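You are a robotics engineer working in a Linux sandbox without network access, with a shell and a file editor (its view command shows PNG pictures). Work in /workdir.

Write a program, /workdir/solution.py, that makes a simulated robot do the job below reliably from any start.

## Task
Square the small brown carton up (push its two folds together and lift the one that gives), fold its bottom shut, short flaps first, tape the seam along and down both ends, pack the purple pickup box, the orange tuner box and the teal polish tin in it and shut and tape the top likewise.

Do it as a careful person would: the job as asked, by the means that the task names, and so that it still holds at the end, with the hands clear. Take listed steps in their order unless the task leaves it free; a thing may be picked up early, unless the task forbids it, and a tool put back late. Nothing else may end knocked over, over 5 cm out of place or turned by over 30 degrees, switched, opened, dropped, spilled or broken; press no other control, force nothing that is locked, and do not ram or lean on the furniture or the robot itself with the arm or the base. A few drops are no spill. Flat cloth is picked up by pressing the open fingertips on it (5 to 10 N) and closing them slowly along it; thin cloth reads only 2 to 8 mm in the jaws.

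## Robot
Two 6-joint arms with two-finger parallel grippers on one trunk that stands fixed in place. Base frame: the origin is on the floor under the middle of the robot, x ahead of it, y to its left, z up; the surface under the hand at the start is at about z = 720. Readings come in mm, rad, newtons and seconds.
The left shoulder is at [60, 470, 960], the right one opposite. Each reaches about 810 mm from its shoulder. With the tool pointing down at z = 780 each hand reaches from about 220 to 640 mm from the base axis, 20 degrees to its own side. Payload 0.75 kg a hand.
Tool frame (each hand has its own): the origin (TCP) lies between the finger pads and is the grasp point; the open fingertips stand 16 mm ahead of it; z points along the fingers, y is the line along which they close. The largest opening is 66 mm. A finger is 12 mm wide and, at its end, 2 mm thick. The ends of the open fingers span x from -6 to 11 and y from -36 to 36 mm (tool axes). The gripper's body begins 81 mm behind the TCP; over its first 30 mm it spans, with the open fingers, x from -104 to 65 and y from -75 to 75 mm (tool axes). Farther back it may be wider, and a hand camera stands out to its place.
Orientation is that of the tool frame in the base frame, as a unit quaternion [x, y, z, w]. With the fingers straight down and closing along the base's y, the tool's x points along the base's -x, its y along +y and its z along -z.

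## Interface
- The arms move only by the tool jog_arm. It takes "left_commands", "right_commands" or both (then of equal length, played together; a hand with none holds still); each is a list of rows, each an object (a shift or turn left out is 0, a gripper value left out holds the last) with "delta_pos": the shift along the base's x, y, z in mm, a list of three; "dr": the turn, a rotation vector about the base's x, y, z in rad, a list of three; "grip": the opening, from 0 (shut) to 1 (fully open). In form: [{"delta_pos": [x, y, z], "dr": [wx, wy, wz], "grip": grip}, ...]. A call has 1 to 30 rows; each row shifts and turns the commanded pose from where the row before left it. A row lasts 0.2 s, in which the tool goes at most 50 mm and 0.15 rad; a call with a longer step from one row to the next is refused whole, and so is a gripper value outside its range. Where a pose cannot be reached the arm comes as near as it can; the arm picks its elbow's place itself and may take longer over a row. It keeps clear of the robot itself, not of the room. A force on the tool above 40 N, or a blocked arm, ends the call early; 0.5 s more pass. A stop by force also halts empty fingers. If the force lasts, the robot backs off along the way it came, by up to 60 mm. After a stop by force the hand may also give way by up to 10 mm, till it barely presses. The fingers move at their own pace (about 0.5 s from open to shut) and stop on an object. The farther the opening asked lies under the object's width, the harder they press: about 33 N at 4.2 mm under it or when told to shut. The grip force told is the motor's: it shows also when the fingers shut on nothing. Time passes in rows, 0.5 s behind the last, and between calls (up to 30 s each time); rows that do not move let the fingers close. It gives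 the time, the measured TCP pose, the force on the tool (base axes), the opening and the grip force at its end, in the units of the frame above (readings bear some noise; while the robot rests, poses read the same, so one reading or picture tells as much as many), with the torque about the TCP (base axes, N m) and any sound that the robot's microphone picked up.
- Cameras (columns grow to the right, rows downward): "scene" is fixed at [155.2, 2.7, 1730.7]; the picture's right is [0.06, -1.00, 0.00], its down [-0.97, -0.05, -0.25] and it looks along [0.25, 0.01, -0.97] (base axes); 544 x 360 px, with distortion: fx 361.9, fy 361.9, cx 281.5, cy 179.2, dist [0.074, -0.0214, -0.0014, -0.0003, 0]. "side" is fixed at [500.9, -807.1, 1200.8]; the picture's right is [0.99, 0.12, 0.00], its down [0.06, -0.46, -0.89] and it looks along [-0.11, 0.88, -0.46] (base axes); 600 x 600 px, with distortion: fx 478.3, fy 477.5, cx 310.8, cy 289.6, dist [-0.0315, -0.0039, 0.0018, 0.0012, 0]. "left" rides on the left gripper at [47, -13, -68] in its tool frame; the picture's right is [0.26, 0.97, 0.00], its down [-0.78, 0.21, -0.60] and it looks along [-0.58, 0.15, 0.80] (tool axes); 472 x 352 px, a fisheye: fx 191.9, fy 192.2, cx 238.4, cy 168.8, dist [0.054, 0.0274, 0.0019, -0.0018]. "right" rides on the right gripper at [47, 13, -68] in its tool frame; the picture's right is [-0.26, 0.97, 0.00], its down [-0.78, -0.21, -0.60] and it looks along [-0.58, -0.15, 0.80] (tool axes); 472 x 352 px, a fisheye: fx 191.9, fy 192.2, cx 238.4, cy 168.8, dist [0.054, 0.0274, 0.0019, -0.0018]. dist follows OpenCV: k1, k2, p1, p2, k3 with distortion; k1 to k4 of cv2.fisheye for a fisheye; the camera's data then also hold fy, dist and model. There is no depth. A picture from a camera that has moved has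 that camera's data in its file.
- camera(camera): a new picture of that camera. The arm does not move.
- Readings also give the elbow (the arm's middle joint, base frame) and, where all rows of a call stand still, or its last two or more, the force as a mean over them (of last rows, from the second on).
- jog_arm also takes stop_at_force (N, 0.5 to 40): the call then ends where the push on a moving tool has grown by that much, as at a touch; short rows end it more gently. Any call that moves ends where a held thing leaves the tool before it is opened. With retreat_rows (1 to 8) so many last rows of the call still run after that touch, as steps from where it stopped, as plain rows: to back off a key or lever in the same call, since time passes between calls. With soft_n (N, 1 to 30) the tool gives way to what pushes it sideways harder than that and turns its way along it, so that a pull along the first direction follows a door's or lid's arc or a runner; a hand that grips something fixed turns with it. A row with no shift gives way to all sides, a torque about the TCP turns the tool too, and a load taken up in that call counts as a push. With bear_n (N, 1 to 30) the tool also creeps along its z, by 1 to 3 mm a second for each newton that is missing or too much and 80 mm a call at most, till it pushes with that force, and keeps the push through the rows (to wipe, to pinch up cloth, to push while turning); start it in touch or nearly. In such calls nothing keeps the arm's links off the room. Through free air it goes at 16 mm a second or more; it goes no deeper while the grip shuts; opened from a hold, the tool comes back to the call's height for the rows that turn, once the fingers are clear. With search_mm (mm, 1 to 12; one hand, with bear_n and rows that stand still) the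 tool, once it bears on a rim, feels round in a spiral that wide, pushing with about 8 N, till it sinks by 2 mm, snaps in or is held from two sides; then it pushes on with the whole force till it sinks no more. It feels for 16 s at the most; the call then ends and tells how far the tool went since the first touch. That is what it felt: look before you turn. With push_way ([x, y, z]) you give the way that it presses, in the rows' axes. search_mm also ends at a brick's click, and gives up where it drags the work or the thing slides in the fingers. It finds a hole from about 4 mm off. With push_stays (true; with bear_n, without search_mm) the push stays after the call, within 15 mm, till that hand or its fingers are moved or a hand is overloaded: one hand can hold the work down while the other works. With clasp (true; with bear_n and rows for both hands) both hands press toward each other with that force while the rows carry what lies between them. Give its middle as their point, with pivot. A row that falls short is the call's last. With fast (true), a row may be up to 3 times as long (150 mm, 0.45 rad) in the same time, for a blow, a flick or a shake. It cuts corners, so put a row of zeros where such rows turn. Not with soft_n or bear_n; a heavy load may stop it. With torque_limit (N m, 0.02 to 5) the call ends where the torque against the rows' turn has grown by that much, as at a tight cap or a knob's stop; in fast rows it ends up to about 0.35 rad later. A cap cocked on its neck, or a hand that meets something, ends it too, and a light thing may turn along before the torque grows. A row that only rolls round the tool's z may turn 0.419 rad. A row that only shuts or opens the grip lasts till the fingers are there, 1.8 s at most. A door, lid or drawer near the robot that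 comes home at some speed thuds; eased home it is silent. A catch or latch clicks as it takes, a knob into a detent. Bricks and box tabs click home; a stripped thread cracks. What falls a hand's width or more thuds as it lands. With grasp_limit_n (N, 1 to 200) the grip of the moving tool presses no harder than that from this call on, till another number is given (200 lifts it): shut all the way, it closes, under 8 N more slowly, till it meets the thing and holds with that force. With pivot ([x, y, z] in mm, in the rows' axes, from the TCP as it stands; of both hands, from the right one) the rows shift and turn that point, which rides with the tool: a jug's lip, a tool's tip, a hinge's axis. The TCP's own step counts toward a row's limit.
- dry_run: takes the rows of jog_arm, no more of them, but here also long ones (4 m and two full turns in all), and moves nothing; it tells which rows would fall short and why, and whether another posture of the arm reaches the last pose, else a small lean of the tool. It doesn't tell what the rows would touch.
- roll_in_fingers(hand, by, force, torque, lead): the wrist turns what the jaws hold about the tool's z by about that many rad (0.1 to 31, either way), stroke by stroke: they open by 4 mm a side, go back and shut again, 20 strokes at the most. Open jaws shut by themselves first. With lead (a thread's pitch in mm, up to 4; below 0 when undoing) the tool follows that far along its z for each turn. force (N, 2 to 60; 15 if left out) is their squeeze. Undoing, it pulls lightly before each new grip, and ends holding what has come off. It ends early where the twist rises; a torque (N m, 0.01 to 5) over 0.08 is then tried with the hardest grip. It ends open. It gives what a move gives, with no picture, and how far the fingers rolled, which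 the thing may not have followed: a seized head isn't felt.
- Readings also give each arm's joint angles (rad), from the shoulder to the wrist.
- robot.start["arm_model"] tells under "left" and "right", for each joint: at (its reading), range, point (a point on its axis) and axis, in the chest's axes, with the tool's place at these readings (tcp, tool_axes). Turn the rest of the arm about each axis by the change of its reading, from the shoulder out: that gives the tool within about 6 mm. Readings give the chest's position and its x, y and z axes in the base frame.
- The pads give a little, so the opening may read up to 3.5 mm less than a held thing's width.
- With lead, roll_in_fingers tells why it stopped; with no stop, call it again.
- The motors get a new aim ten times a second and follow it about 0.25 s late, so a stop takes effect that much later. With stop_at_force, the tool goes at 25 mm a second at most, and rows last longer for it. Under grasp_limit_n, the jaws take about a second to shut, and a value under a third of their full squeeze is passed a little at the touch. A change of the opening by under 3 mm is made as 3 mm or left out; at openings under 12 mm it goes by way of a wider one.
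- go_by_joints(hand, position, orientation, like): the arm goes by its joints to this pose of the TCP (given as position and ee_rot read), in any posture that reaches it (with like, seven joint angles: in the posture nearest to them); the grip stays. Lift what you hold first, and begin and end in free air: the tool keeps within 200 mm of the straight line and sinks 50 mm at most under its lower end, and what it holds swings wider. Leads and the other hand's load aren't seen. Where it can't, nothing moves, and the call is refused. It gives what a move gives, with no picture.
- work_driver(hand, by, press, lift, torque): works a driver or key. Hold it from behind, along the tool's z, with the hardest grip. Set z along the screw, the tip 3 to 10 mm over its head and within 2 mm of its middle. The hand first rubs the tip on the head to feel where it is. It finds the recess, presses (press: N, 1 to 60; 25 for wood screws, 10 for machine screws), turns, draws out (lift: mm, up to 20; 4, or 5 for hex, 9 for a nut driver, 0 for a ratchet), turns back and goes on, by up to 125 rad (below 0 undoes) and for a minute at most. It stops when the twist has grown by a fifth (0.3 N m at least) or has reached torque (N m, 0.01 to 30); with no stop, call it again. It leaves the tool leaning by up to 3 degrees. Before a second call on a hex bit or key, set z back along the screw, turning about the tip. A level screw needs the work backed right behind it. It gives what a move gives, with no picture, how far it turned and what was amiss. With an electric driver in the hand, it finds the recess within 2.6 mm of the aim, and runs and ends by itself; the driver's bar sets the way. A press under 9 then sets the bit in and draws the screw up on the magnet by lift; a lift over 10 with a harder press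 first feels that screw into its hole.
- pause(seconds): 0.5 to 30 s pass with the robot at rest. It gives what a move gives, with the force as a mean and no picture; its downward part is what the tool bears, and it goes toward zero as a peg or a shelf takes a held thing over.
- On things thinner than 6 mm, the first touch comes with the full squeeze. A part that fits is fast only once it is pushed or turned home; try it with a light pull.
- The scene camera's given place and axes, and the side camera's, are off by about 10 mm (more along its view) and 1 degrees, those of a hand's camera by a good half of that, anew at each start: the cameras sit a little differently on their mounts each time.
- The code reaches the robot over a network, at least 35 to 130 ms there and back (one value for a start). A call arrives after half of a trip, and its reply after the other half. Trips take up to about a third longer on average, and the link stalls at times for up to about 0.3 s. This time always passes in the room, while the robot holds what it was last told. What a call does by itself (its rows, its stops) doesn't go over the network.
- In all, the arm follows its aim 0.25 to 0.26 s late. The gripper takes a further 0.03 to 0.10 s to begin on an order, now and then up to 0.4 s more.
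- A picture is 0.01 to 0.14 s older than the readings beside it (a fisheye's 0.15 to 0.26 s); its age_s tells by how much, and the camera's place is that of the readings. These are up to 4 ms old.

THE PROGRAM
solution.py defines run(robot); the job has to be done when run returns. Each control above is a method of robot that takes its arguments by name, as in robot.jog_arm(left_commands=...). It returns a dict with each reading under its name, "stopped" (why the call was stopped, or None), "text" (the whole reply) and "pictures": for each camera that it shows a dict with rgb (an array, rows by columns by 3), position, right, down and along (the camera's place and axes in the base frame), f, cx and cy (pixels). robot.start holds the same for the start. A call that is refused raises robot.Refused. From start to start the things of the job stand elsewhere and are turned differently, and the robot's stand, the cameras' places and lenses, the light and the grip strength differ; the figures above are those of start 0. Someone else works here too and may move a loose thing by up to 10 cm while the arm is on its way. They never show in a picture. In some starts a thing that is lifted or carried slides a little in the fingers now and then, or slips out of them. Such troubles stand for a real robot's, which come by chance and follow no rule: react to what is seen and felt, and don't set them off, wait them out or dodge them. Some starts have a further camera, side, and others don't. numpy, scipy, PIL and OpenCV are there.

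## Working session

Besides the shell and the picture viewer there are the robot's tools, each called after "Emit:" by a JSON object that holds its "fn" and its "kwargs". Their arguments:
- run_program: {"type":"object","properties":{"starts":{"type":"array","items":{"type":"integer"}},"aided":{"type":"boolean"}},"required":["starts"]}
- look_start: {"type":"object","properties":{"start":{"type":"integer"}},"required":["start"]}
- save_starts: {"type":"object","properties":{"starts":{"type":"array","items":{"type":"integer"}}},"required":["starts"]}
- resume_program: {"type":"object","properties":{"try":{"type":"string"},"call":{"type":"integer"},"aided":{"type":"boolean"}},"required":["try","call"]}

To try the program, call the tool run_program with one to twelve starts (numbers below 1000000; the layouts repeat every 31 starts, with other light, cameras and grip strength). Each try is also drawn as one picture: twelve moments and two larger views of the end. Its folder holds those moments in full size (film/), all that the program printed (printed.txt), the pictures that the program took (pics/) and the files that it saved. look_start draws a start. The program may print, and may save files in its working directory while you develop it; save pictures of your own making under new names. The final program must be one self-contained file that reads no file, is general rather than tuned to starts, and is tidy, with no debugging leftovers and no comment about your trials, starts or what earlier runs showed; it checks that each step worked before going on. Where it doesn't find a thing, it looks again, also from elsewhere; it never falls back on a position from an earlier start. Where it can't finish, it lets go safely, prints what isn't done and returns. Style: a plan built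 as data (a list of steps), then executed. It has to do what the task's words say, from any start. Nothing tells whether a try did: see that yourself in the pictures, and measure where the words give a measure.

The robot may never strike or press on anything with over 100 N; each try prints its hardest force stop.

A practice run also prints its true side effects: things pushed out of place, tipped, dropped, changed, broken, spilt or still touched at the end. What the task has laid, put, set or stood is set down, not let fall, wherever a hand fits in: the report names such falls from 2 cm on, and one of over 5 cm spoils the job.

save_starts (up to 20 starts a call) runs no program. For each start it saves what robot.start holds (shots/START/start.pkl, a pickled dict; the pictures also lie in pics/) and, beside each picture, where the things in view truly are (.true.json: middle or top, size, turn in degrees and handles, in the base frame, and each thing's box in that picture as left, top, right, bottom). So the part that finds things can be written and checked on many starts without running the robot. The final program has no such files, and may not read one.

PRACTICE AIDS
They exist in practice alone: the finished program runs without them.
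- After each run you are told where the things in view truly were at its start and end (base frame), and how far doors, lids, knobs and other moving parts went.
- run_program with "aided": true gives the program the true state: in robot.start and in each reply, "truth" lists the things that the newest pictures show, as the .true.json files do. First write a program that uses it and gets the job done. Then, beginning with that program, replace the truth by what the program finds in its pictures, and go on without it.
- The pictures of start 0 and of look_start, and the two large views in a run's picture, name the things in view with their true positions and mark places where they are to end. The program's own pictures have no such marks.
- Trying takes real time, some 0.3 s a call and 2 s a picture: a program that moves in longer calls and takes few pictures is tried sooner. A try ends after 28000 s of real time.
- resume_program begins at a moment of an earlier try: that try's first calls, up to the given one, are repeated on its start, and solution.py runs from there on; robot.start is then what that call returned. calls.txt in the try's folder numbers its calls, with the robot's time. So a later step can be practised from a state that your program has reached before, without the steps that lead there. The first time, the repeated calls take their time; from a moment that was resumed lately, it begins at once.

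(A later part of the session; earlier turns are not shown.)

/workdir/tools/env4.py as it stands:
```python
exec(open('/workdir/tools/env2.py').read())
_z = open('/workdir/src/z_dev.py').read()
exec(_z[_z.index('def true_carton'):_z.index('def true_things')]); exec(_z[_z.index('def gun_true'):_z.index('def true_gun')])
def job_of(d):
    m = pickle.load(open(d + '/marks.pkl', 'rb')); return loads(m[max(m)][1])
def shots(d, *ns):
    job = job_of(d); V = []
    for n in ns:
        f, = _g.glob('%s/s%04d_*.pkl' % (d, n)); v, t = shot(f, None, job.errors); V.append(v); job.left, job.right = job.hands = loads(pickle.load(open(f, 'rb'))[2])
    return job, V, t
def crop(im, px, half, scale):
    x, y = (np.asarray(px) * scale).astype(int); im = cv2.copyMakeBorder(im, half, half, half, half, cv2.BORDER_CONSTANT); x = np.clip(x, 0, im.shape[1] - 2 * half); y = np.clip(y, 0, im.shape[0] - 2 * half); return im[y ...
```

```bash
cd /workdir; cat src/e_sight.py; cat src/d_things.py
```

```text
# ---------------------------------------------------------------------------------------------------------------------
# Looking: pictures, finding things in them, and the calibration of cameras and joints
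# ---------------------------------------------------------------------------------------------------------------------
def mounted(view, zero_error, mount_error):
    """Where a hand's camera truly was, given the errors of the joints' zeros and of its mount."""
    told, true = view.hand.pose(view.told), view.hand.pose(view.told + zero_error)
    camera = view.given.moved(np.r_[told.R @ mount_error[:3], told.R @ mount_error[3:]])
    return camera.moved(np.r_[true.p - told.p, turn_between(told.R, true.R)], told.p)


def view_of(picture, name, hands, error):
    view = View(picture)
    view.name, view.hand = name, next((hand for hand in hands if hand.name == name), None)
    if view.hand:
        view.told = view.hand.joints - view.hand.zero_error
        view.camera = mounted(view, view.hand.zero_error, view.hand.mount_error)
    else:
        view.camera = view.given.moved(error)
    for hand in hands:
        elbow, wrist, tcp, forearm, _, tool = hand.links(hand.joints)
        parts = gripper_parts(hand.gap, hand.side)
        for part in parts[:3] if hand is view.hand else parts:
            view.leave_out(tcp + part @ tool.T, 7 if hand is view.hand else 2)
        if hand is not view.hand:
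            cube = CORNERS @ forearm.T * 36
            for a, b in ((hand.shoulder, elbow), (elbow, wrist), (wrist, tcp - tool[:, 2] * 150)):
                view.leave_out(np.concatenate([a + cube, b + cube]), 2)
    return view


def refine(things, views, spread=(12, 12, 4), blurs=(4, 3, 2, 1.5, 1, 0.8, 0.7), start=None, others=()):
    """The things moved onto their edges in the views, and how well they match there. Others may hide them."""
    count = len(spread) * len(things)
    screens = [box.corners()[BOX_FACES] for other in others for box in other.boxes()]

    def moved(values):
        return [thing.moved(by) for thing, by in zip(things, values[:count].reshape(len(things), -1))]

    def model(values):
        shown, result = moved(values), []
        for view, by in zip(views, values[count:].reshape(-1, 6)):
            outline = outline_of(shown, view.camera.place)
            result.append((view, view.camera.moved(by), Outline(outline.edges, np.concatenate([outline.faces, *screens]))))
        return result

    wobbles = [vec(2, 2, 2, 0.4, 0.4, 0.4) * bool(view.hand and len(views) > 1) for view in views]
    spreads = np.concatenate([np.tile(spread, len(things)), *wobbles])
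    result = fit(model, np.zeros(len(spreads)), spreads, blurs, None if start is None else np.r_[start, np.zeros(6 * len(views))])
    return moved(result.values), result


def best_fit(guesses, views, others=()):
    fits = (refine([rival], views, rival.spread, others=others) for guess in guesses for rival in guess.rivals(views))
    return max(fits, key=lambda found: found[1].score)


def sweep(thing, views, radius, yaws, count=4):
    """The few places near a thing's own that lay its outline best on edges in views from afar, with their scores."""
    dx, dy = np.meshgrid(*[np.arange(-radius, radius + 1, 3.0)] * 2)
    scores = np.zeros((len(yaws), *dx.shape))
    for view in views:
        slopes = [cv2.Sobel(view.marks, -1, *order, scale=0.2) for order in ((1, 0), (0, 1))]
        layers = []
        for angle in np.arange(0, 180, 22.5):
            size = norm(slopes[0] * cosd(angle) + slopes[1] * sind(angle)).astype(np.float32)
            size = size ** 2 / (size ** 2 + 0.07 ** 2)
            layers.append((cv2.GaussianBlur(size, (0, 0), 0.8) - cv2.GaussianBlur(size, (0, 0), 5)) * view.usable)
        for score, yaw in zip(scores, yaws):
            outline = thing.moved([0, 0, yaw]).outline(view.camera.place)
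            which, share, pixels, normals = outline.pieces(view, view.camera, 9, everywhere=True)
            points = outline.points(which, share)
            steps = [(view.camera.pixel(points + way * 40) - view.camera.pixel(points - way * 40)) / 80 for way in (X, Y)]
            for pixel, normal, a, b in zip(pixels, normals, *steps):
                layer = layers[round(azimuth(normal) / 22.5) % 8]
                score += sample(layer, pixel + dx[..., None] * a + dy[..., None] * b)
    found = []
    for _ in range(count):
        k, row, column = np.unravel_index(scores.argmax(), scores.shape)
        found.append((scores[k, row, column], thing.moved([dx[row, column], dy[row, column], yaws[k]])))
        scores[max(k - 2, 0):k + 3, max(row - 3, 0):row + 4, max(column - 3, 0):column + 4] = -np.inf
    return found


def tinted(gun, views):
    """The shift and turn at which the held gun's silhouette covers the strong colours in the views, and how much of it does."""
    def moved(by):
        return gun.moved([*by[:3], 0, *by[3:]])

    def cover(by):
        sums, bodies = np.zeros(2), moved(by).bodies()
        for view, tint in zip(views, tints):
            mask = np.zeros(tint.shape[:2], np.uint8)
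            for body in bodies:
                hull = cv2.convexHull(np.round(view.camera.pixel(body) * 16).astype(np.int32))
                cv2.fillConvexPoly(mask, hull, 255, cv2.LINE_AA, 4)
            sums += mask.ravel().astype(np.float32) @ tint.reshape(-1, 2) / 255
        return sums

    def cost(by):
        vivid, area = cover(by)
        return 8 * norm(by / vec(8, 4, 4, 8, 2)) ** 2 + area - 2 * vivid

    tints = []
    for view in views:
        strength = view.redness + view.yellowness
        vivid = above(strength, np.percentile(strength[view.usable > 0], 80) + 0.25, 0.3)
        tints.append(np.dstack([vivid * view.usable, view.usable]).astype(np.float32))
    _, by = minimise(cost, (0, 12), (0, 8), (0, 8), (0, 5, -5, 10, -10, 15), (0, 3))
    vivid, area = cover(by)
    return by, vivid / (area + 200)


def on_handle(gun, view):
    """The gun moved till its handle lies on the red band that the holding hand sees, and how clear the band's sides are.

    The band's width at either end tells how far that end is from the camera."""
    def redness(along, across):
        points = gun.middle + (face + along[:, None, None] * X + across[:, None] * Y) @ gun.axes.T
        return cv2.GaussianBlur(sample(red, view.camera.pixel(points)), (0, 0), 2).clip(0)

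    def side(best):
        lean, column = np.unravel_index(best, sums.shape)
        return across[column] + leans[lean] * vec(-0.05, 0.05)

    red, face, eye = view.rgb.astype(np.float32) @ np.float32((1, -2, 1)), vec(*Gun.FACE), (view.camera.place - gun.middle) @ gun.axes
    along, across, leans = np.arange(-8, -90, -1.0), np.arange(-25, 25, 0.1), np.arange(-160, 161, 2)
    band = redness(along, across)
    slope = np.gradient(band / (band.max(1, keepdims=True) + 20), axis=1)
    columns = np.arange(len(across))[:, None] + leans[:, None, None] * np.linspace(-0.5, 0.5, len(along))
    sums = sample(slope, np.stack(np.broadcast_arrays(columns, np.arange(len(along))), -1)).sum(2)
    left, right = side(sums.argmax()), side(sums.argmin())
    middle, scale, ahead = (left + right) / 2, Gun.BREADTH / np.maximum(right - left, 5), np.arange(-23, 37, 0.25)
    end = ahead[np.gradient(redness(ahead, middle[0] + np.arange(-4, 5)).mean(1)).argmin()]
    head, tail, tip = (eye + (face + (x, middle[k], 0) - eye) * scale[k] for x, k in ((along[0], 0), (along[-1], 1), (end, 0)))
    way = unit(head - tail)
    turned = gun.moved([0, 0, 0, *np.degrees(np.cross(X, way))])
    shift = gun.point(*head + way * ((tip - head) @ way)) - turned.point(*face)
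    return replace(turned, middle=turned.middle + shift), min(sums.max(), -sums.min())


def slot_depth(carton, view):
    """How much darker the flat carton is where the slots between its upper flaps should be."""
    along, out = np.meshgrid(np.arange(-14, 15, 2.0), np.r_[-112:-58:4, 60:114:4])
    points = carton.at(-1, 1) + along[..., None] * carton.axes[:, 0] + out[..., None] * carton.axes[:, 2]
    pixels = view.camera.pixel(points)
    tones = sample(view.tone, pixels)[(sample(view.usable, pixels) > 0.99).all(1)]
    return np.median(tones) - tones.mean(0).min() if len(tones) else 0.0


def spot(thing, view, around, radius):
    """Find a thing that lies on the table by its colours and then its edges, or None."""
    top = TABLE + 8 if isinstance(thing, Carton) else thing.middle[2] + thing.size[2] / 2 * (not isinstance(thing, Tin))
    plain = len(thing.paint()) == 1
    yaws = [0] if isinstance(thing, Tin) else range(0, 180 if plain else 360, 4 if plain else 6)
    peaks = locate(view, thing.paint(), top, around, radius, yaws, 4.0 if plain and len(yaws) > 1 else 2.5)
    peaks, fits = sorted(peaks, key=lambda peak: -peak[0]), []
    for k, (score, yaw, place) in enumerate(peaks):
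        if score < max(0.25, 0.8 * peaks[0][0]) or len(fits) > 3 or any(abs(wrap(yaw - peak[1])) < 20 for peak in peaks[:k]):
            continue
        guess = thing.placed(place, yaw)
        if isinstance(thing, Carton):
            guess = max(guess, guess.moved([0, 0, 180]), key=lambda carton: slot_depth(carton, view))
        (found,), result = best_fit([guess], [view])
        if result.match > 0.3 and (not isinstance(thing, Gun) or found.red_handle([view]) > 3):
            fits.append((score + result.match / 3, found))
    return max(fits, key=lambda found: found[0])[1] if fits else None


def find_leaflet(view):
    """A leaning wall that stands for the leaflet, set on the edge of its white face that is nearest to the robot."""
    white = cv2.morphologyEx((view.colours['white'] * view.usable > 0.7).astype(np.uint8), cv2.MORPH_CLOSE, np.ones((5, 5)))
    _, labels, stats, _ = cv2.connectedComponentsWithStats(white)
    points = view.camera.on_level(np.argwhere(labels > 0)[:, ::-1], TABLE)
    inside = (points[:, 0] > 480) & (points[:, 0] < 1100) & (np.abs(points[:, 1]) < 650)
    parts = labels[labels > 0]
    if inside.sum() < 300:
        return []
    hull = cv2.convexHull(points[inside & (parts == np.bincount(parts[inside]).argmax()), :2].astype(np.float32))[:, 0]
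    hull = cv2.approxPolyDP(hull, 8, True)[:, 0]
    a, b = max(zip(hull, np.roll(hull, -1, 0)), key=lambda side: side[0][1] - side[1][1])
    axes = turn(Z, azimuth(a - b) - 90) @ turn(Y, 20)
    return [Box(at_height((a + b) / 2, TABLE) + axes @ vec(50, 0, 140), axes, vec(100, max(norm(a - b), 420) + 30, 300))]


def align(view, things):
    """How the view's camera has to be moved to see the things where they are taken to be, or None."""
    outline = outline_of(things, view.camera.place)

    def model(by):
        return [(view, view.given.moved(by), outline)]

    spread, step = ([16] * 3 + [4] * 3, 3) if view.hand else ([14] * 3 + [1.5] * 3, 1)
    tries = np.concatenate([np.zeros((1, 3)), CORNERS, np.eye(3) * 2, np.eye(3) * -2]) * step
    rough = max((fit(model, np.zeros(6), spread, (7, 6, 5, 4, 3, 2, 1.5), np.r_[0, 0, 0, angles]) for angles in tries),
                key=lambda result: result.score)
    fine = fit(model, np.zeros(6), spread, (2, 1.5, 1, 1), rough.values)
    return fine.values if fine.match > 0.42 and fine.count > 50 else None


def bundle(things, starts, hands, blurs, loose=(30, 30, 3)):
    """Fit the things, the cameras and the joints' zeros together, from how each view is taken to lie off.

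    Sets the hands' errors and the views' cameras; a view that fits ill with the rest is left out."""
    wobble, first = [1.5, 1.5, 1.5, 0.3, 0.3, 0.3], 24 + 3 * len(things)

    def parts(values):
        arms = {hand: (np.radians(part[:6]), part[6:]) for hand, part in zip(hands, values[:24].reshape(2, 12))}
        moved = [thing.moved(by) for thing, by in zip(things, values[24:first].reshape(-1, 3))]
        return moved, arms, dict(zip(starts, values[first:].reshape(-1, 6)))

    def model(values):
        moved, arms, offs = parts(values)
        outline = outline_of(moved, None)
        return [(view, (mounted(view, *arms[view.hand]) if view.hand else view.given).moved(by), outline)
                for view, by in offs.items()]

    while True:
        spread = np.concatenate([[1.5, 1.5, 1.5, 4, 1.5, 3, 4, 4, 7, 0.6, 0.6, 0.6] * 2, list(loose) * len(things),
                                 *(wobble if view.hand else [10, 10, 10, 1, 1, 1] for view in starts)])
        start = np.concatenate([*(np.r_[np.degrees(hand.zero_error), hand.mount_error] for hand in hands),
                                np.zeros(3 * len(things)), *starts.values()])
        moved, arms, offs = parts(fit(model, np.zeros(len(spread)), spread, blurs, start).values)
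        odd = {view: norm(by / wobble) for view, by in offs.items() if view.hand}
        if max(odd.values(), default=0) < 4.5:
            break
        del starts[max(odd, key=odd.get)]
    for hand in hands:
        hand.zero_error, hand.mount_error = arms[hand]
    return moved, offs


def calibrate(things, views, hands, loose=(30, 30, 3)):
    """Make all views agree, first on the first thing alone. Gives the things and how each view of use lay off."""
    starts = {view: align(view, things[:1]) for view in views}
    (lead,), offs = bundle(things[:1], {v: by for v, by in starts.items() if by is not None}, hands, (1, 1.5, 1.5, 1, 1), loose)
    before = views[0].camera
    for view in views:
        view.camera = mounted(view, view.hand.zero_error, view.hand.mount_error) if view.hand else view.given
        view.camera = view.camera.moved(offs.get(view, np.zeros(6)))
    others = [thing.placed(views[0].camera.on_level(before.pixel(thing.middle), thing.middle[2]), thing.yaw) for thing in things[1:]]
    if loose[0]:
        others, _ = refine(others, views, blurs=(6, 5, 4, 3, 2, 1.5))
    else:
        others = things[1:]
    starts = {view: offs.get(view, np.zeros(6)) for view in views if view.hand or view in offs}
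    return bundle([lead, *others], starts, hands, (3, 2, 1.5, 1, 1, 0.8), loose)


# ---------------------------------------------------------------------------------------------------------------------
# The things of the job
# ---------------------------------------------------------------------------------------------------------------------
LONG, SHORT, FLAP, CARD = 210.0, 140.0, 70.0, 3.5
LONG_HINGE, SHORT_HINGE = 50.5, 47.0
TOP, BOTTOM = 0, 1
FRONT, RIGHT, BACK, LEFT = range(4)


@dataclass
class Thing:
    middle: np.ndarray
    axes: np.ndarray
    spread, weight = (10, 10, 3), 1.0

    @property
    def yaw(self):
        return azimuth(self.axes[:, 0])

    def moved(self, by):
        """Shifted by the first two values and turned about the upright by the third."""
        return replace(self, middle=self.middle + at_height(by, 0), axes=turn(Z, by[2]) @ self.axes)

    def placed(self, place, yaw):
        return self.moved([*(place - self.middle)[:2], yaw - self.yaw])

    def laid(self):
        """The thing as it would lie on the table beneath its place."""
        return replace(self, middle=at_height(self.middle, TABLE + self.size[2] / 2), axes=turn(Z, self.yaw))

    def rivals(self, views):
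        """Poses from which to fit the thing, where edges near its own may mislead."""
        return [self]

    def point(self, *local):
        return self.middle + self.axes @ vec(*local)

    def within(self, pose):
        """The thing in the axes of a tool at the pose."""
        return replace(self, middle=pose.R.T @ (self.middle - pose.p), axes=pose.R.T @ self.axes)

    def carried(self, pose):
        return replace(self, middle=pose.point(self.middle), axes=pose.R @ self.axes)

    def holding(self, grip, moved):
        """The hand's pose that brings the thing, held at the grip, to where the moved one is."""
        turned = moved.axes @ self.axes.T
        return Pose(moved.middle + turned @ (grip.p - self.middle), turned @ grip.R)


@dataclass
class Block(Thing):
    """A box of goods, whose top has a pale strip and a round logo, or the board that the goods lie on."""
    size: np.ndarray
    colour: str

    def boxes(self):
        return [Box(self.middle, self.axes, self.size)]

    def paint(self):
        length, width, _ = self.size
        if self.colour == 'any':
            return [('any', slab(0, 0, length, width))]
        strip, logo = slab(0, width * 3 / 8, length, width / 4), disc(-length / 3, -width / 10, width / 4)
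        return [(self.colour, lambda u, v: np.maximum(slab(0, 0, length, width)(u, v), -np.minimum(strip(u, v), logo(u, v)))),
                ('pale', lambda u, v: np.minimum(strip(u, v), logo(u, v)))]

    def outline(self, eye):
        outline = Outline.of_box(self.boxes()[0])
        if self.colour != 'any':
            strip = [self.point(*self.size * (end, 0.25, 0.5)) for end in (-0.5, 0.5)]
            outline.edges = np.concatenate([outline.edges, [strip]])
        return outline


@dataclass
class Tin(Block):
    def rivals(self, views):
        return [self.moved([x, y, 0]) for x, y in product((0, -12, 12), repeat=2)]

    def paint(self):
        return [('grey', disc(0, 0, self.size[0] / 2))]

    def outline(self, eye):
        outline = Outline.of_drum(self.middle, self.axes, self.size[0] / 2, self.size[2], eye)
        lid = [self.point(21 * cosd(angle), 21 * sind(angle), self.size[2] / 2) for angle in range(0, 361, 24)]
        outline.edges = np.concatenate([outline.edges, list(zip(lid, lid[1:]))])
        return outline


@dataclass
class Gun(Thing):
    """The tape gun. Its first axis runs from the handle to the roller, its third along the roller."""
    size, weight = vec(307, 125, 58), 4.5
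    ROLL, HANDLE, ROLLER, GRIP = vec(38.4, 8.4, 0), vec(-84, -18, 0), vec(142.5, -51, 0), vec(-46, -18, -8)
    FACE, BREADTH = (-22, -18, 13), 21.2

    def moved(self, by):
        """Six values shift it and turn it about the grip, in its own axes."""
        if len(by) == 3:
            return super().moved(by)
        axes = self.axes @ rotation(by[3:])
        return Gun(self.point(*self.GRIP + by[:3]) - axes @ self.GRIP, axes)

    def swivelled(self, angle):
        turned = self.moved([0, 0, angle])
        return turned.moved([*(self.point(*self.ROLL) - turned.point(*self.ROLL))[:2], 0])

    def red_handle(self, views):
        """How many of a dozen points on the handle show red in the views, less those that show another colour."""
        points = np.array([self.point(*self.HANDLE + (along, 0, 10)) for along in range(-55, 56, 10)])
        pixels = [view.camera.pixel(points) for view in views]
        return sum((sample(view.colours['red'], at) * 2 - 1) @ sample(view.usable, at) for view, at in zip(views, pixels))

    def rivals(self, views):
        best = max(sorted(range(-180, 180, 2), key=abs), key=lambda angle: self.swivelled(angle).red_handle(views))
        return [self.swivelled(best + angle) for angle in (0, 4, -4)]

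    def boxes(self):
        return [Box(self.point(*middle), self.axes, vec(*size)) for middle, size in (
            (self.HANDLE, (140, 24, 36)), (self.ROLL, (110, 110, 58)), ((125, -40, 0), (60, 46, 58)))]

    def bodies(self):
        """The corners of the convex parts that are strongly coloured: handle, roll, and the roller with the tape to it."""
        rims = np.array([heading(angle) + Z * side for angle, side in product(range(0, 360, 20), (-1, 1))])
        parts = (self.HANDLE + CORNERS * (63, 9, 15), self.ROLL + rims * (53, 53, 22.5),
                 np.concatenate([self.ROLLER + rims * (11, 11, 22.5), self.ROLL + rims[:2] * (0, 0, 22.5)]))
        return [self.middle + part @ self.axes.T for part in parts]

    def paint(self):
        return [('red', disc(*self.ROLL[:2], 36)), ('red', slab(*self.HANDLE[:2], 130, 26))]

    def outline(self, eye):
        hub = Outline.of_drum(self.point(*self.ROLL + 23.5 * Z), self.axes, 36.6, 0, eye)
        return (Outline.of_drum(self.point(*self.ROLL), self.axes, 54, 47, eye) + Outline(hub.edges[:16], hub.faces[:0])
                + Outline.of_drum(self.point(*self.ROLLER), self.axes, 12, 49, eye)
                + Outline.of_rounded(Box(self.point(*self.HANDLE), self.axes, vec(127, 19, 30)), eye))


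@dataclass
class Carton(Thing):
    """Its axes run along the front wall, from front to back and to the bottom end. Shear is the angle at its folds.

    Bends holds how far the flaps are folded in: by end (top, bottom) and by wall (front, right, back, left)."""
    shear: float
    bends: np.ndarray

    @property
    def slant(self):
        return self.axes @ vec(cosd(self.shear), sind(self.shear), 0)

    @property
    def upper_end(self):
        return BOTTOM if self.axes[2, 2] > 0 else TOP

    @property
    def lying(self):
        return self.axes[2, 1] > 0.7

    @property
    def flat(self):
        return self.shear < 10

    @property
    def spread(self):
        return Thing.spread + (() if self.flat else (6,) if self.lying else (5, 8, 8, 8, 8))

    def moved(self, by):
        """Five further values change the shear and the bends of the upper flaps. A lying front wall stays put."""
        carton = super().moved(by)
        if len(by) > 3:
            fold, carton.shear, carton.bends = carton.at(-1, -1), self.shear + by[3], self.bends.copy()
            carton.bends[self.upper_end, :len(by) - 4] += by[4:]
            if self.lying:
                carton.middle = carton.middle + fold - carton.at(-1, -1)
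        return carton

    def at(self, along, across, height=0):
        """A point by its shares of the half length and half width, and by mm toward the bottom end."""
        return self.middle + self.axes[:, 0] * along * LONG / 2 + self.slant * across * SHORT / 2 + self.axes[:, 2] * height

    def faces(self):
        """The four walls, then the flaps of the top and the bottom; the first side of a flap is its hinge."""
        corners, down = [self.at(*c) for c in ((-1, -1), (1, -1), (1, 1), (-1, 1))], self.axes[:, 2]
        walls, flaps = [], {-1: [], 1: []}
        for k in range(4):
            along = unit(corners[(k + 1) % 4] - corners[k])
            out = np.cross(along, down)
            a, b = corners[k] + (out - along) * CARD / 2, corners[(k + 1) % 4] + (out + along) * CARD / 2
            half = down * (SHORT_HINGE if k % 2 else LONG_HINGE)
            walls.append([a - half, b - half, b + half, a + half])
            for end, bend in zip((-1, 1), self.bends[:, k]):
                leaf = FLAP * (down * end * cosd(bend) - out * sind(bend))
                c, d = a + along * 4 + half * end, b - along * 4 + half * end
                flaps[end].append([c, d, d + leaf, c + leaf])
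        return np.array(walls + flaps[-1] + flaps[1])

    def hinge(self, wall, end=None):
        """The middle of a flap's hinge, at the upper end unless another is named, and the way out through its wall."""
        faces = self.faces()
        a, b, _, c = faces[wall]
        return faces[4 + 4 * (self.upper_end if end is None else end) + wall, :2].mean(0), unit(np.cross(b - a, c - a))

    def sheared(self, shear):
        return self.moved([0, 0, 0, shear - self.shear])

    def bent(self, *bends):
        return self.moved([0, 0, 0, 0, *(bends - self.bends[self.upper_end])])

    def boxes(self):
        return [Box(f.mean(0), np.column_stack([unit(f[1] - f[0]), unit(f[3] - f[0]), unit(np.cross(f[1] - f[0], f[3] - f[0]))]),
                    vec(norm(f[1] - f[0]), norm(f[3] - f[0]), 2 * CARD)) for f in self.faces()]

    def paint(self):
        return [('card', slab(0, 0, LONG + SHORT, 2 * (LONG_HINGE + FLAP)))]

    def outline(self, eye):
        faces = self.faces()
        edges = np.stack([faces, np.roll(faces, -1, 1)], 2)
        creased, loose = self.bends.ravel() > 15, np.repeat(self.bends[:, [FRONT, BACK]].min(1) < 82, 4)
        return Outline(np.concatenate([edges[:4, 1], edges[4:, 1:][loose].reshape(-1, 2, 3), edges[4:, 0][creased]]), faces)


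def flat_carton():
    return Carton(vec(0, 0, TABLE + 6), np.column_stack([X, Z, -Y]), 2.0, np.zeros((2, 4)))


def standing_carton(x, y, yaw, upper_end):
    up = 1 if upper_end == BOTTOM else -1
    bends = np.zeros((2, 4)) if upper_end == BOTTOM else np.array([[0.0] * 4, [90.0] * 4])
    return Carton(vec(x, y, TABLE + LONG_HINGE + (FLAP if upper_end == BOTTOM else CARD / 2)),
                  np.column_stack([heading(yaw), heading(yaw + 90) * up, Z * up]), 90.0, bends)


def order_board():
    return Block(vec(0, 0, TABLE + 4.5), np.eye(3), vec(150, 290, 9), 'any')


def goods():
    def on_board(kind, size, colour):
        return kind(vec(0, 0, TABLE + 9 + size[2] / 2), np.eye(3), vec(*size), colour)

    return {'purple box': on_board(Block, (100, 55, 40), 'purple'), 'orange box': on_board(Block, (95, 50, 45), 'orange'),
            'tin': on_board(Tin, (52, 52, 50), 'grey')}


def outline_of(things, eye):
    outlines = [thing.outline(eye) for thing in things]
    return sum(outlines[1:], outlines[0])
```

```bash
cd /workdir; cat src/g_square.py src/h_flaps.py; cat tools/env5.py
```

```text
# ---------------------------------------------------------------------------------------------------------------------
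# Squaring the carton up and standing it on end
# ---------------------------------------------------------------------------------------------------------------------
WORK = (385, -135, -57)
PUSH, DIP = 18, 48
OPENING = [(8, PUSH), (14, PUSH), (20, 15), (30, 10), (38, 7), *((angle, 5) for angle in range(45, 121, 5)), (125, 6), (131, 7)]


def squeezing(fold, way, angle, widest, push):
    """Both hands at the folds of the lying carton, which stands open by the angle and has been open by the widest."""
    share, rise = np.interp(widest, (40, 100), (0, 1)), 0.75 * max(0, angle - 90)
    hinge = at_height(fold, TABLE) + way * (LONG + 45 * share)
    hang = Z * np.interp(angle, (45, 70), (0, 10))
    near = hinge + hang / 2 - LONG * (way * cosd(rise) - Z * sind(rise))
    far = hinge + hang + Z * 2 + SHORT * (way * cosd(angle - rise) + Z * sind(angle - rise))
    force = unit(far - near) * push
    backstop = aim(azimuth(way), np.interp(widest, (40, 75, 125), (18, 40, 44)))
    lifter = aim(azimuth(-way), np.interp(angle, (45, 90, 125), (24, 56, 66)))
    return (Pose.touching(near - way * 12 + Z * min(4, 20 * share), backstop, TIP_LOW, 40,
                          force * 0.75 - Z * 14 * (widest <= 40 and push > 0)),
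            Pose.touching(far, lifter, TIP_HIGH, 40, -force))


def opening_paths(job, carton):
    way = carton.axes[:, 0]
    fold = carton.at(-1, -1) - way * 9
    first = squeezing(fold, way, carton.shear, carton.shear, 0)
    stages = [squeezing(fold, way, angle, angle, push) for angle, push in ((2, PUSH), (40, 7), (75, 5), (100, 5), (131, 7))]
    return job.both([(first[0] + Z * 60, first[1] + (way * 18 + Z * 60)), *stages, squeezing(fold, way, 60, 131, 0)])


def raising(job, carton):
    """The right hand's way to a pinch on the lying carton's short bottom flap, and on with it till it stands."""
    out, goal = carton.axes[:, 2], standing_carton(*job.work, BOTTOM).moved([0, 0, 180])
    x, z = out * sind(DIP) - carton.slant * cosd(DIP), -out * cosd(DIP) - carton.slant * sind(DIP)
    pinch = Pose(carton.hinge(RIGHT, BOTTOM)[0] + out * (FLAP - 22) - carton.slant * 12, np.column_stack([x, np.cross(z, x), z]), 40)
    whole = turn_between(carton.axes, goal.axes)
    stages = [replace(carton, middle=carton.middle + Z * 60)] + [
        replace(carton, middle=at_height(carton.middle + (goal.middle - carton.middle) * share, TABLE + 185),
                axes=rotation(whole * share) @ carton.axes) for share in np.linspace(0, 1, 7)[1:]]
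    return [pinch + (Z * 40 - z * 66), pinch.back(60), pinch] + [carton.holding(pinch, stage) for stage in [*stages, goal]]


def opening_effort(job, carton):
    tube = carton.moved([*carton.axes[:2, 0] * 36, 0]).sheared(82)
    return (job.effort(opening_paths(job, carton), 'carton') + job.effort({job.right: raising(job, tube)}, 'carton') / 2
            + lack(room_for(carton, job.obstacles('carton')), 25) + lack(room_for(tube, [PLATE, *job.obstacles('carton')]), 25))


def dragging(job, carton, goal):
    """The cost and the poses of pressing on the flat carton and sliding it to the goal. A turn takes both hands."""
    def paths(bearing):
        off_axis = bearing - whole / 2 - carton.yaw
        reach = 1 / max(abs(cosd(off_axis)) / 155, abs(sind(off_axis)) / 102)
        spokes = {job.left: (0, reach, 12), job.right: (180, 100, 10)} if abs(whole) > 1 else {job.right: (94, 0, 0)}
        poses = {hand: [] for hand in spokes}
        for share, (hand, (offset, radius, tilt)) in product(np.linspace(0, 1, 5), spokes.items()):
            spoke = bearing + offset + whole * (share - 0.5)
            point = at_height(carton.middle + (goal.middle - carton.middle) * share + heading(spoke) * radius, TABLE + 9)
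            poses[hand].append(Pose.touching(point, aim(spoke + 180, tilt), TIP_LOW, JAWS, -Z * (8 if radius else 13)))
        poses = {hand: [replace(path[0] + Z * 50, force=(0, 0, 0)), *path] for hand, path in poses.items()}
        return job.effort(poses, 'carton') + abs(bearing - 116) / 200, poses

    whole = wrap(goal.yaw - carton.yaw)
    return min(map(paths, (116, 102, 88)), key=lambda option: option[0])


def drag(job, goal):
    _, paths = dragging(job, job.carton, goal)
    for hand, path in paths.items():
        job.reach(hand, path, 'carton')
    job.check('carton')
    job.settle({hand: path[0] + -Z * 36 for hand, path in paths.items()})
    for hand, path in paths.items():
        job.feel(hand, path[1])
    job.settle({hand: path[1:] for hand, path in paths.items()}, within=4, speed=45, spin=14)
    sh(job, 'slid to %s %d' % (goal.middle.round(), goal.yaw), *paths)
    job.release(*paths)
    job.shift({hand: Z * 50 for hand in paths})
    job.see('carton', goal)


def lay_out(job):
    """Slide the flat carton to where both hands have room to square it up, and the gun aside if it is in their way."""
    def placed(place, yaw):
        return job.carton.placed(vec(*place[:2], 0), yaw)

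    def turning_effort(place):
        room = min(room_for(placed(place, yaw + needed * share), job.obstacles('carton')) for share in np.linspace(0, 1, 7))
        return dragging(job, placed(place, yaw), placed(place, yaw + stroke))[0] + lack(room, 20) + norm(place - here) / 400

    def best_place(job):
        return minimise(lambda values: opening_effort(job, placed(values, values[2])),
                        range(385, 480, 30), range(-240, -90, 35), range(-100, -50, 15))

    if not job.carton.flat:
        return
    least, best = best_place(job)
    roomier, aside = copy(job), job.gun_home.moved([0, -60, 0])
    roomier.things = {**job.things, 'gun': aside}
    if least > 1 and best_place(roomier)[0] < least - 0.6:
        slide_gun(job, aside)
        least, best = best_place(job)
    log('  best', best, round(least, 2), 'now', round(opening_effort(job, job.carton), 2))
    for slack in np.linspace(0.15, 1, 14):
        here, yaw, needed = job.carton.middle[:2], job.carton.yaw, wrap(best[2] - job.carton.yaw)
        stroke = np.clip(needed, -45, 45)
        if not job.carton.flat or opening_effort(job, job.carton) < least + slack:
            return
        cost, place = descend(lambda place: opening_effort(job, placed(place, yaw)), best[:2], (16, 16))
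        if cost < least + slack - 0.05 or abs(needed) < 3:
            if norm(here - place) < 8:
                return
            drag(job, placed(place, yaw))
        elif needed == stroke and dragging(job, job.carton, placed(best, best[2]))[0] < 0.6:
            drag(job, placed(best, best[2]))
        else:
            cost, hub = minimise(turning_effort, range(300, 440, 40), range(-220, -80, 40))
            drag(job, placed(hub, yaw + stroke * (norm(here - hub) < 16 or turning_effort(here) < cost + 0.3)))
    raise Trouble('the flat carton does not slide as it should')


def square_up(job):
    """Push the two folds together, lift the right one and bend the walls so far over that they stay open."""
    left, right = job.hands
    job.work = site(job, *WORK)
    if job.carton.shear > 62:
        return
    lay_out(job)
    for hand, path in opening_paths(job, job.carton).items():
        job.reach(hand, path, 'carton')
    carton = job.check('carton', left, right)
    way, start = carton.axes[:, 0], 2 if carton.flat else carton.shear
    fold = carton.at(-1, -1) - way * 9
    backstop, lifter = squeezing(fold, way, start, min(start, 40), 0)
    job.settle({left: backstop + Z * 11, right: lifter + (way * 18 + Z * 9)})
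    job.feel(left, backstop)
    if carton.flat:
        job.feel(right, lifter + (way * 18 - Z * 1.6))
        job.move({right: lifter + way * 18}, speed=15)
        sh(job, 'down %s %s' % (left.bias, right.bias), left, right)
        for push in (0.1, 4, 11, PUSH, PUSH):
            job.move(job.both([squeezing(fold, way, 2, 2, push)]), speed=20)
            off = right.at.p - right.goal.p
            sh(job, 'ramp', left, right)
            if left.at.p[2] > left.goal.p[2] + 5 or norm(left.at.p - left.goal.p) > 20:
                raise Trouble('the left fingers have slipped over the fold')
            right.learn(way * (off @ way))
            right.sag = right.sag - Z * np.clip(off[2] / 2, -2, 2)
    stages = [(start, 0)] * (not carton.flat) + [stage for stage in OPENING if stage[0] >= start]
    for part in (stages[:2], stages[2:5], stages[5:]):
        job.move(job.both([squeezing(fold, way, angle, angle, push) for angle, push in part]), speed=40)
        rs(job, 'th%d' % part[-1][0])
        if right.miss @ way < -24:
            raise Trouble('the right fingers have slipped over the fold')
    job.wait(9)
    job.move(job.both([squeezing(fold, way, angle, 131, max(0, angle - 70) / 18) for angle in range(125, 59, -5)]), speed=50)
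    job.shift({left: Z * 6 - way * 10, right: way * 50})
    job.shift({left: Z * 150 - way * 30, right: Z * 60})
    job.things['carton'] = tube = carton.moved([*way[:2] * 36, 0]).sheared(80)
    if job.see('carton', tube, tube.sheared(55), tube.sheared(30), tube.sheared(2)).shear <= 62:
        raise Trouble('the carton has not opened')


def make_room(job):
    """Push the lying carton along by its upper flap's edge, till the hand fits between it and the robot."""
    def room(by):
        q = hand.track(raising(job, job.carton.moved([*-out[:2] * by, 0]))[:3], False)[0]
        return hand.clearance(q, [], 40).min()

    hand = job.right
    for _ in range(3):
        out = job.carton.axes[:, 2]
        if room(0) > 9:
            return
        by = next((by for by in range(10, 130, 5) if room(by) > 18), 130)
        edge = Pose.touching(job.carton.hinge(BACK, BOTTOM)[0] + out * FLAP - Z * 14, aim(azimuth(-out), 12), TIP_HIGH, JAWS)
        above, ready, end = edge + (out * 22 + Z * 50), edge + out * 22, edge + -out * by
        job.reach(hand, [above, ready, end], 'carton')
        job.check('carton')
        job.settle({hand: ready}, speed=70)
        job.settle({hand: end}, speed=30)
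        sh(job, 'nudged %d' % by, hand)
        job.move({hand: [end + out * 20, end + (out * 20 + Z * 50)]}, speed=70)
        job.see('carton', job.carton.moved([*-out[:2] * by, 0]))
    raise Trouble('the carton lies too near the robot')


def stand_up(job):
    """Pinch a bottom flap and stand the carton on its top flaps."""
    hand = job.right
    if not job.carton.lying:
        return
    make_room(job)
    job.reach(hand, raising(job, job.carton), 'carton')
    _, before, pinch, *carry, end = raising(job, job.check('carton', hand))
    job.settle({hand: [before, pinch]}, speed=70)
    job.grasp(hand, 'flap', 0.3, 8)
    sh(job, 'pinched', hand)
    job.move({hand: carry[0]}, speed=70)
    job.settle({hand: [*carry[1:], end + Z * 12]}, speed=110, spin=28)
    sh(job, 'low', hand)
    job.move({hand: end}, speed=20)
    job.let_go(hand, 36)
    sh(job, 'down', hand)
    job.shift({hand: -end.R[:, 2] * 80}, speed=80)
    job.things['carton'] = stood = standing_carton(*job.work, BOTTOM)
    job.see('carton', *(stood.sheared(shear) for shear in (76, 64, 88)))


def cornering(carton, hand, tilt, back=0, push=0):
    """Open fingers astride an upright edge: the far left one for the left hand, the near right one for the right hand."""
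    along = carton.axes[:, 0] * hand.side
    across = np.cross(along, Z)
    corner = carton.middle - along * (LONG / 2 + CARD) - across * (SHORT / 2 + CARD) + Z * (34 if carton.upper_end == TOP else -12)
    return Pose.touching(corner + unit(along + across) * (20 - back), aim(azimuth(along + across), tilt), TIP_HIGH, 40,
                         unit(along * LONG + across * SHORT) * push)


def site(job, x, y, yaw):
    """A place for the standing carton, shifted sideways as far as the things beside it call for."""
    def cost(shift):
        return lack(room_for(standing_carton(x, y + shift, yaw, TOP), job.obstacles('carton', *goods())), 36) + abs(shift) / 120

    return x, y + min(range(-30, 61, 5), key=cost), yaw


def bring(job, *place):
    """Slide the standing carton to a place between both hands, unless it is near enough."""
    def path(carton, hand, tilt):
        stroke = np.clip(yaw - carton.yaw, -30, 30)
        stages = [carton.moved(np.r_[(x, y) - carton.middle[:2], stroke] * share) for share in (0, 0.5, 1)]
        return [cornering(carton, hand, tilt, 50) + Z * 60, cornering(carton, hand, tilt, 34), cornering(carton, hand, tilt, 3),
                *(cornering(stage, hand, tilt, 0, 4) for stage in stages), cornering(stages[-1], hand, tilt, 45)]

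    x, y, yaw = site(job, *place)
    for _ in range(5):
        if norm(job.carton.middle[:2] - (x, y)) < 14 and abs(yaw - job.carton.yaw) < 4:
            return
        tilts, start = {}, job.carton
        for hand in job.hands:
            tilts[hand] = min((52, 44, 60, 36), key=lambda tilt: round(job.effort({hand: path(start, hand, tilt)}, 'carton'), 1))
            job.reach(hand, path(start, hand, tilts[hand]), 'carton')
        carton = job.check('carton')
        _, ready, near, *stages, back = zip(*(path(carton, hand, tilts[hand]) for hand in job.hands))
        job.settle(job.both([ready]))
        job.move(job.both([near]), speed=40)
        sh(job, 'near', *job.hands)
        job.move(job.both(stages), speed=35, spin=10)
        sh(job, 'shoved', *job.hands)
        job.release(*job.hands)
        job.move(job.both([back, [pose + Z * 60 for pose in back]]), speed=80)
        job.see('carton', carton.placed(vec(x, y, 0), carton.yaw + np.clip(yaw - carton.yaw, -30, 30)))
    raise Trouble('the carton does not slide into place')


# ---------------------------------------------------------------------------------------------------------------------
# Folding the upper flaps of the standing carton
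# ---------------------------------------------------------------------------------------------------------------------
HANDED = 1
STANCES = list(product((0, -8, 8), (54, 48, 60)))


def pinching(carton, wall, roll, bend):
    """The hand's pose with a short flap, bent so far, between its fingers."""
    hinge, out = carton.hinge(wall)
    return Pose(hinge + Z * (FLAP - 20), aim(azimuth(out) + roll, 0)).turned(np.cross(out, Z), bend, hinge)


def set_in_place(job, goal, wall=RIGHT, bend=0):
    """Carry the carton by a short flap to the goal, then bend that flap in while turning its wall square."""
    def path(carton, roll):
        first = carton.bends[carton.upper_end, wall]
        pinch, end = (pinching(place, wall, roll, first) for place in (carton, goal.sheared(carton.shear)))
        bent = [pinching(goal.sheared(shear), wall, roll, angle)
                for shear, angle in np.linspace((carton.shear, first), (95, bend), 5)[1:] if bend]
        return [replace(pinch.back(60), gap=36), pinch, pinch + Z * 14, end + Z * 14, end, *bent]

    hand = job.right
    roll = min((90, -90), key=lambda roll: job.effort({hand: path(job.carton, roll)}, 'carton'))
    job.reach(hand, path(job.carton, roll), 'carton')
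    above, pinch, lifted, over, down, *bent = path(job.check('carton', hand), roll)
    job.settle({hand: above.toward(pinch, 0.25)}, speed=70)
    job.move({hand: pinch}, speed=60)
    job.grasp(hand, 'flap', 0.3, 8)
    job.settle({hand: [lifted, over]}, speed=60, spin=20)
    job.move({hand: down}, speed=25)
    sh(job, 'down', hand)
    if bend:
        job.move({hand: bent}, spin=16)
        job.wait(3)
        sh(job, 'bent', hand)
        job.move({hand: pinching(goal.sheared(92), wall, roll, bend * 0.55)}, spin=18)
    job.let_go(hand, 40)
    job.shift({hand: -hand.at.R[:, 2] * 80}, speed=80)
    bends = job.carton.bends[job.carton.upper_end].copy()
    bends[wall] = max(bends[wall], bend * 0.55)
    job.see('carton', *(goal.bent(*bends).sheared(shear) for shear in ((88, 79) if bend else (90,))))


def from_end(carton, hand, stance, depth, side, height, roll=0, gap=0, force=(0, 0, 0)):
    """A hand that reaches in from its own end of the carton, swerved and tilted by the stance.

    Its inner fingertip lies so far in from that end, in from the hand's own long flap, and above the hinges."""
    along = carton.axes[:, 0] * hand.side
    inward = np.cross(Z, along) * HANDED
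    R = aim(azimuth(along) + stance[0], stance[1])
    point = carton.middle + along * (depth - LONG / 2) + inward * (side - SHORT / 2) + Z * (LONG_HINGE + height)
    return Pose.touching(point, turn(np.cross(Z, inward), roll) @ R, TIP + Y * np.sign(R[:, 1] @ inward) * gap / 2, gap,
                         along * force[0] + inward * force[1] - Z * force[2])


def short_push(carton, hand, stance):
    creased = carton.bends[carton.upper_end, LEFT if hand.side > 0 else RIGHT] > 15
    arc = [from_end(carton, hand, stance, 45 * sind(bend) - 5 * cosd(bend), 70, 45 * cosd(bend) + 7 * sind(bend) - 3.5,
                    force=(push * cosd(bend), 0, push * sind(bend)))
           for bend, push in (*zip((0, 15, 30), (0, 0, 1) if creased else (3, 6, 5)), (50, 2), (70, 3), (90, 4), (104, 4))]
    return [from_end(carton, hand, stance, -35, 70, 90), from_end(carton, hand, stance, -25, 70, 42), *arc,
            from_end(carton, hand, stance, 5, 70, 45), from_end(carton, hand, stance, -35, 70, 90)]


def forking(carton, hand, stance):
    """Open fingers astride a long flap: the inner one holds the short flap down, the outer one rolls the long flap over."""
    def on_rim(roll, gap, side, push, down=14):
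        pose = from_end(carton, hand, stance, 38, side, 0, roll, gap, (0, push, down))
        finger = gripper_parts(gap, hand.side)[0 if pose.contact[1] > 0 else 1] @ pose.R.T + pose.p - pose.point()
        tips, roots, along = finger[:4], finger[8:12], carton.axes[:, 0] * hand.side
        share = (-38 - tips @ along) / ((roots - tips) @ along)
        return pose + -Z * ((tips + (roots - tips) * share[:, None])[:, 2].min() + 2)

    return [from_end(carton, hand, stance, *place, gap=JAWS) for place in ((-35, 34, 90), (-25, 34, 36), (20, 34, 30))] + [
        on_rim(*stage) for stage in ((0, 66, 34, 0), (22, 66, 35, 1), (36, 64, 37, 4), (46, 57, 39, 5), (54, 46, 42, 4),
                                     (58, 35, 44, 3), (61, 24, 46, 2), (61, 24, 46, 0, 0), (60, 36, 45, 0, 0),
                                     (58, 48, 43, 0, 0), (56, 60, 42, 0, 0))] + [
        from_end(carton, hand, stance, depth, 42, height, 56, 60) for depth, height in ((38, 9), (-30, 14), (-40, 70))]


def long_push(carton, hand, stance):
    stance = (stance[0], stance[1] - 8)
    arc = [from_end(carton, hand, stance, 100, 46 * sind(bend) - 4 * cosd(bend), 46 * cosd(bend) + 7 * sind(bend),
                    force=(0, push * cosd(bend), push * sind(bend)))
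           for bend, push in ((15, 0), (30, 2), (45, 4), (60, 5), (75, 6), (90, 8))]
    return [from_end(carton, hand, stance, 70, -20, 120), from_end(carton, hand, stance, 100, -12, 55), *arc,
            from_end(carton, hand, stance, 100, 5, 60), from_end(carton, hand, stance, 60, -10, 130)]


def take_stance(job, moves):
    """Bring both hands to where they can best make the moves, and give their paths after a last look."""
    stances = {}
    for hand in job.hands:
        stances[hand] = min(STANCES, key=lambda stance: job.effort({hand: moves(job.carton, hand, stance)}, 'carton')
                            + STANCES.index(stance) / 50)
        job.reach(hand, moves(job.carton, hand, stances[hand]), 'carton')
    log('  stances', *stances.values())
    carton = job.check('carton', *job.hands)
    return list(zip(*(moves(carton, hand, stances[hand]) for hand in job.hands)))


def follow(job, pairs, bearing=False, **options):
    """Move both hands on, then make up for how far each has been pushed aside. Bearing hands find their own height."""
    job.move(job.both(pairs), **options)
    sh(job, '', *job.hands)
    for hand in job.hands:
        hand.sag = hand.sag - np.clip(at_height(hand.miss, 0) * 0.4, -3, 3)
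        if bearing:
            hand.learn(Z * np.clip(hand.miss[2], -5, 5))


def fold_short_flaps(job):
    for wall in RIGHT, LEFT:
        if job.carton.upper_end == BOTTOM and (job.carton.bends[BOTTOM, wall] < 18 or job.carton.shear < 80):
            set_in_place(job, standing_carton(*site(job, *WORK), BOTTOM), wall, 51)
    if abs(job.carton.shear - 90) > 10:
        raise Trouble('the walls do not stand square')
    bring(job, *WORK)
    _, ready, *arc, back, clear = take_stance(job, short_push)
    job.settle(job.both([ready]))
    follow(job, arc[:3], speed=25)
    follow(job, arc[3:5], speed=30)
    follow(job, arc[5:], speed=30)
    job.wait(4)
    job.release(*job.hands)
    job.move(job.both([back, clear]), speed=80)
    bends = job.see('carton', job.carton.bent(0, 58, 0, 58)).bends[job.carton.upper_end]
    if min(bends[[LEFT, RIGHT]]) < 42:
        raise Trouble('a short flap has not stayed folded')


def fold_long_flaps(job):
    if min(job.carton.bends[job.carton.upper_end, [FRONT, BACK]]) < 27:
        _, ready, over, *rolls, loose, out, clear = take_stance(job, forking)
        job.settle(job.both([ready]))
        job.move(job.both([over]), speed=50)
        sags = [hand.sag for hand in job.hands]
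        for pair in rolls[:-4]:
            follow(job, [pair], bearing=True, speed=35, spin=20)
        job.wait(5)
        job.left.sag, job.right.sag = sags
        for pair in rolls[-4:]:
            job.move(job.both([pair]), speed=40)
            sh(job, 'eased', *job.hands)
        job.move(job.both([loose]), speed=30)
        sh(job, 'loose', *job.hands)
        job.move(job.both([out, clear]), speed=60)
        job.see('carton', *(job.carton.bent(*bends) for bends in ((33, 84, 33, 84), (15, 70, 15, 70))))
    _, ready, *arc, back, clear = take_stance(job, long_push)
    job.settle(job.both([ready]))
    for part in (arc[:2], arc[2:4], arc[4:]):
        follow(job, part, speed=30)
    job.wait(5)
    job.release(*job.hands)
    job.move(job.both([back, clear]), speed=80)
    bends = job.see('carton', *(job.carton.bent(*bends) for bends in ((54, 87, 54, 87), (30, 80, 30, 80)))).bends[job.carton.upper_end]
    if min(bends[[FRONT, BACK]]) < 42:
        raise Trouble('a long flap has not stayed folded')
exec(open('/workdir/tools/env4.py').read())
def log(*a): print(*a)
def sh(*a): pass
rg = ri = rs = sh
def mark(d, k):
    d, = _g.glob('/workdir/runs/' + d); m = pickle.load(open(d + '/marks.pkl', 'rb')); return next(loads(v[1]) for v in m.values() if v[0] == k)
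def why(h, P, job, *but):
    st = in_step({h: P}, 200, 50)[h]; q, room = max((h.track(st, f) for f in (0, 1)), key=lambda r: r[1]); cl = h.clearance(q, job.obstacles('carton', *but), max(p.gap or 0 for p in P))
    k = int(np.argmax([norm(p.force) for p in st]))
    return 'room%.2f cl%d@%d/%d str%d jump%.2f q5[%d %d]' % (room, cl.min(), cl.argmin(), len(cl), norm(h.pose(q[k] + h.give(q[k], st[k])).p - h.pose(q[k]).p), np.abs(np.diff(q, axis=0)).max(), *np.degrees([q[:, 4].min(), q[:, 4].max()]))
```

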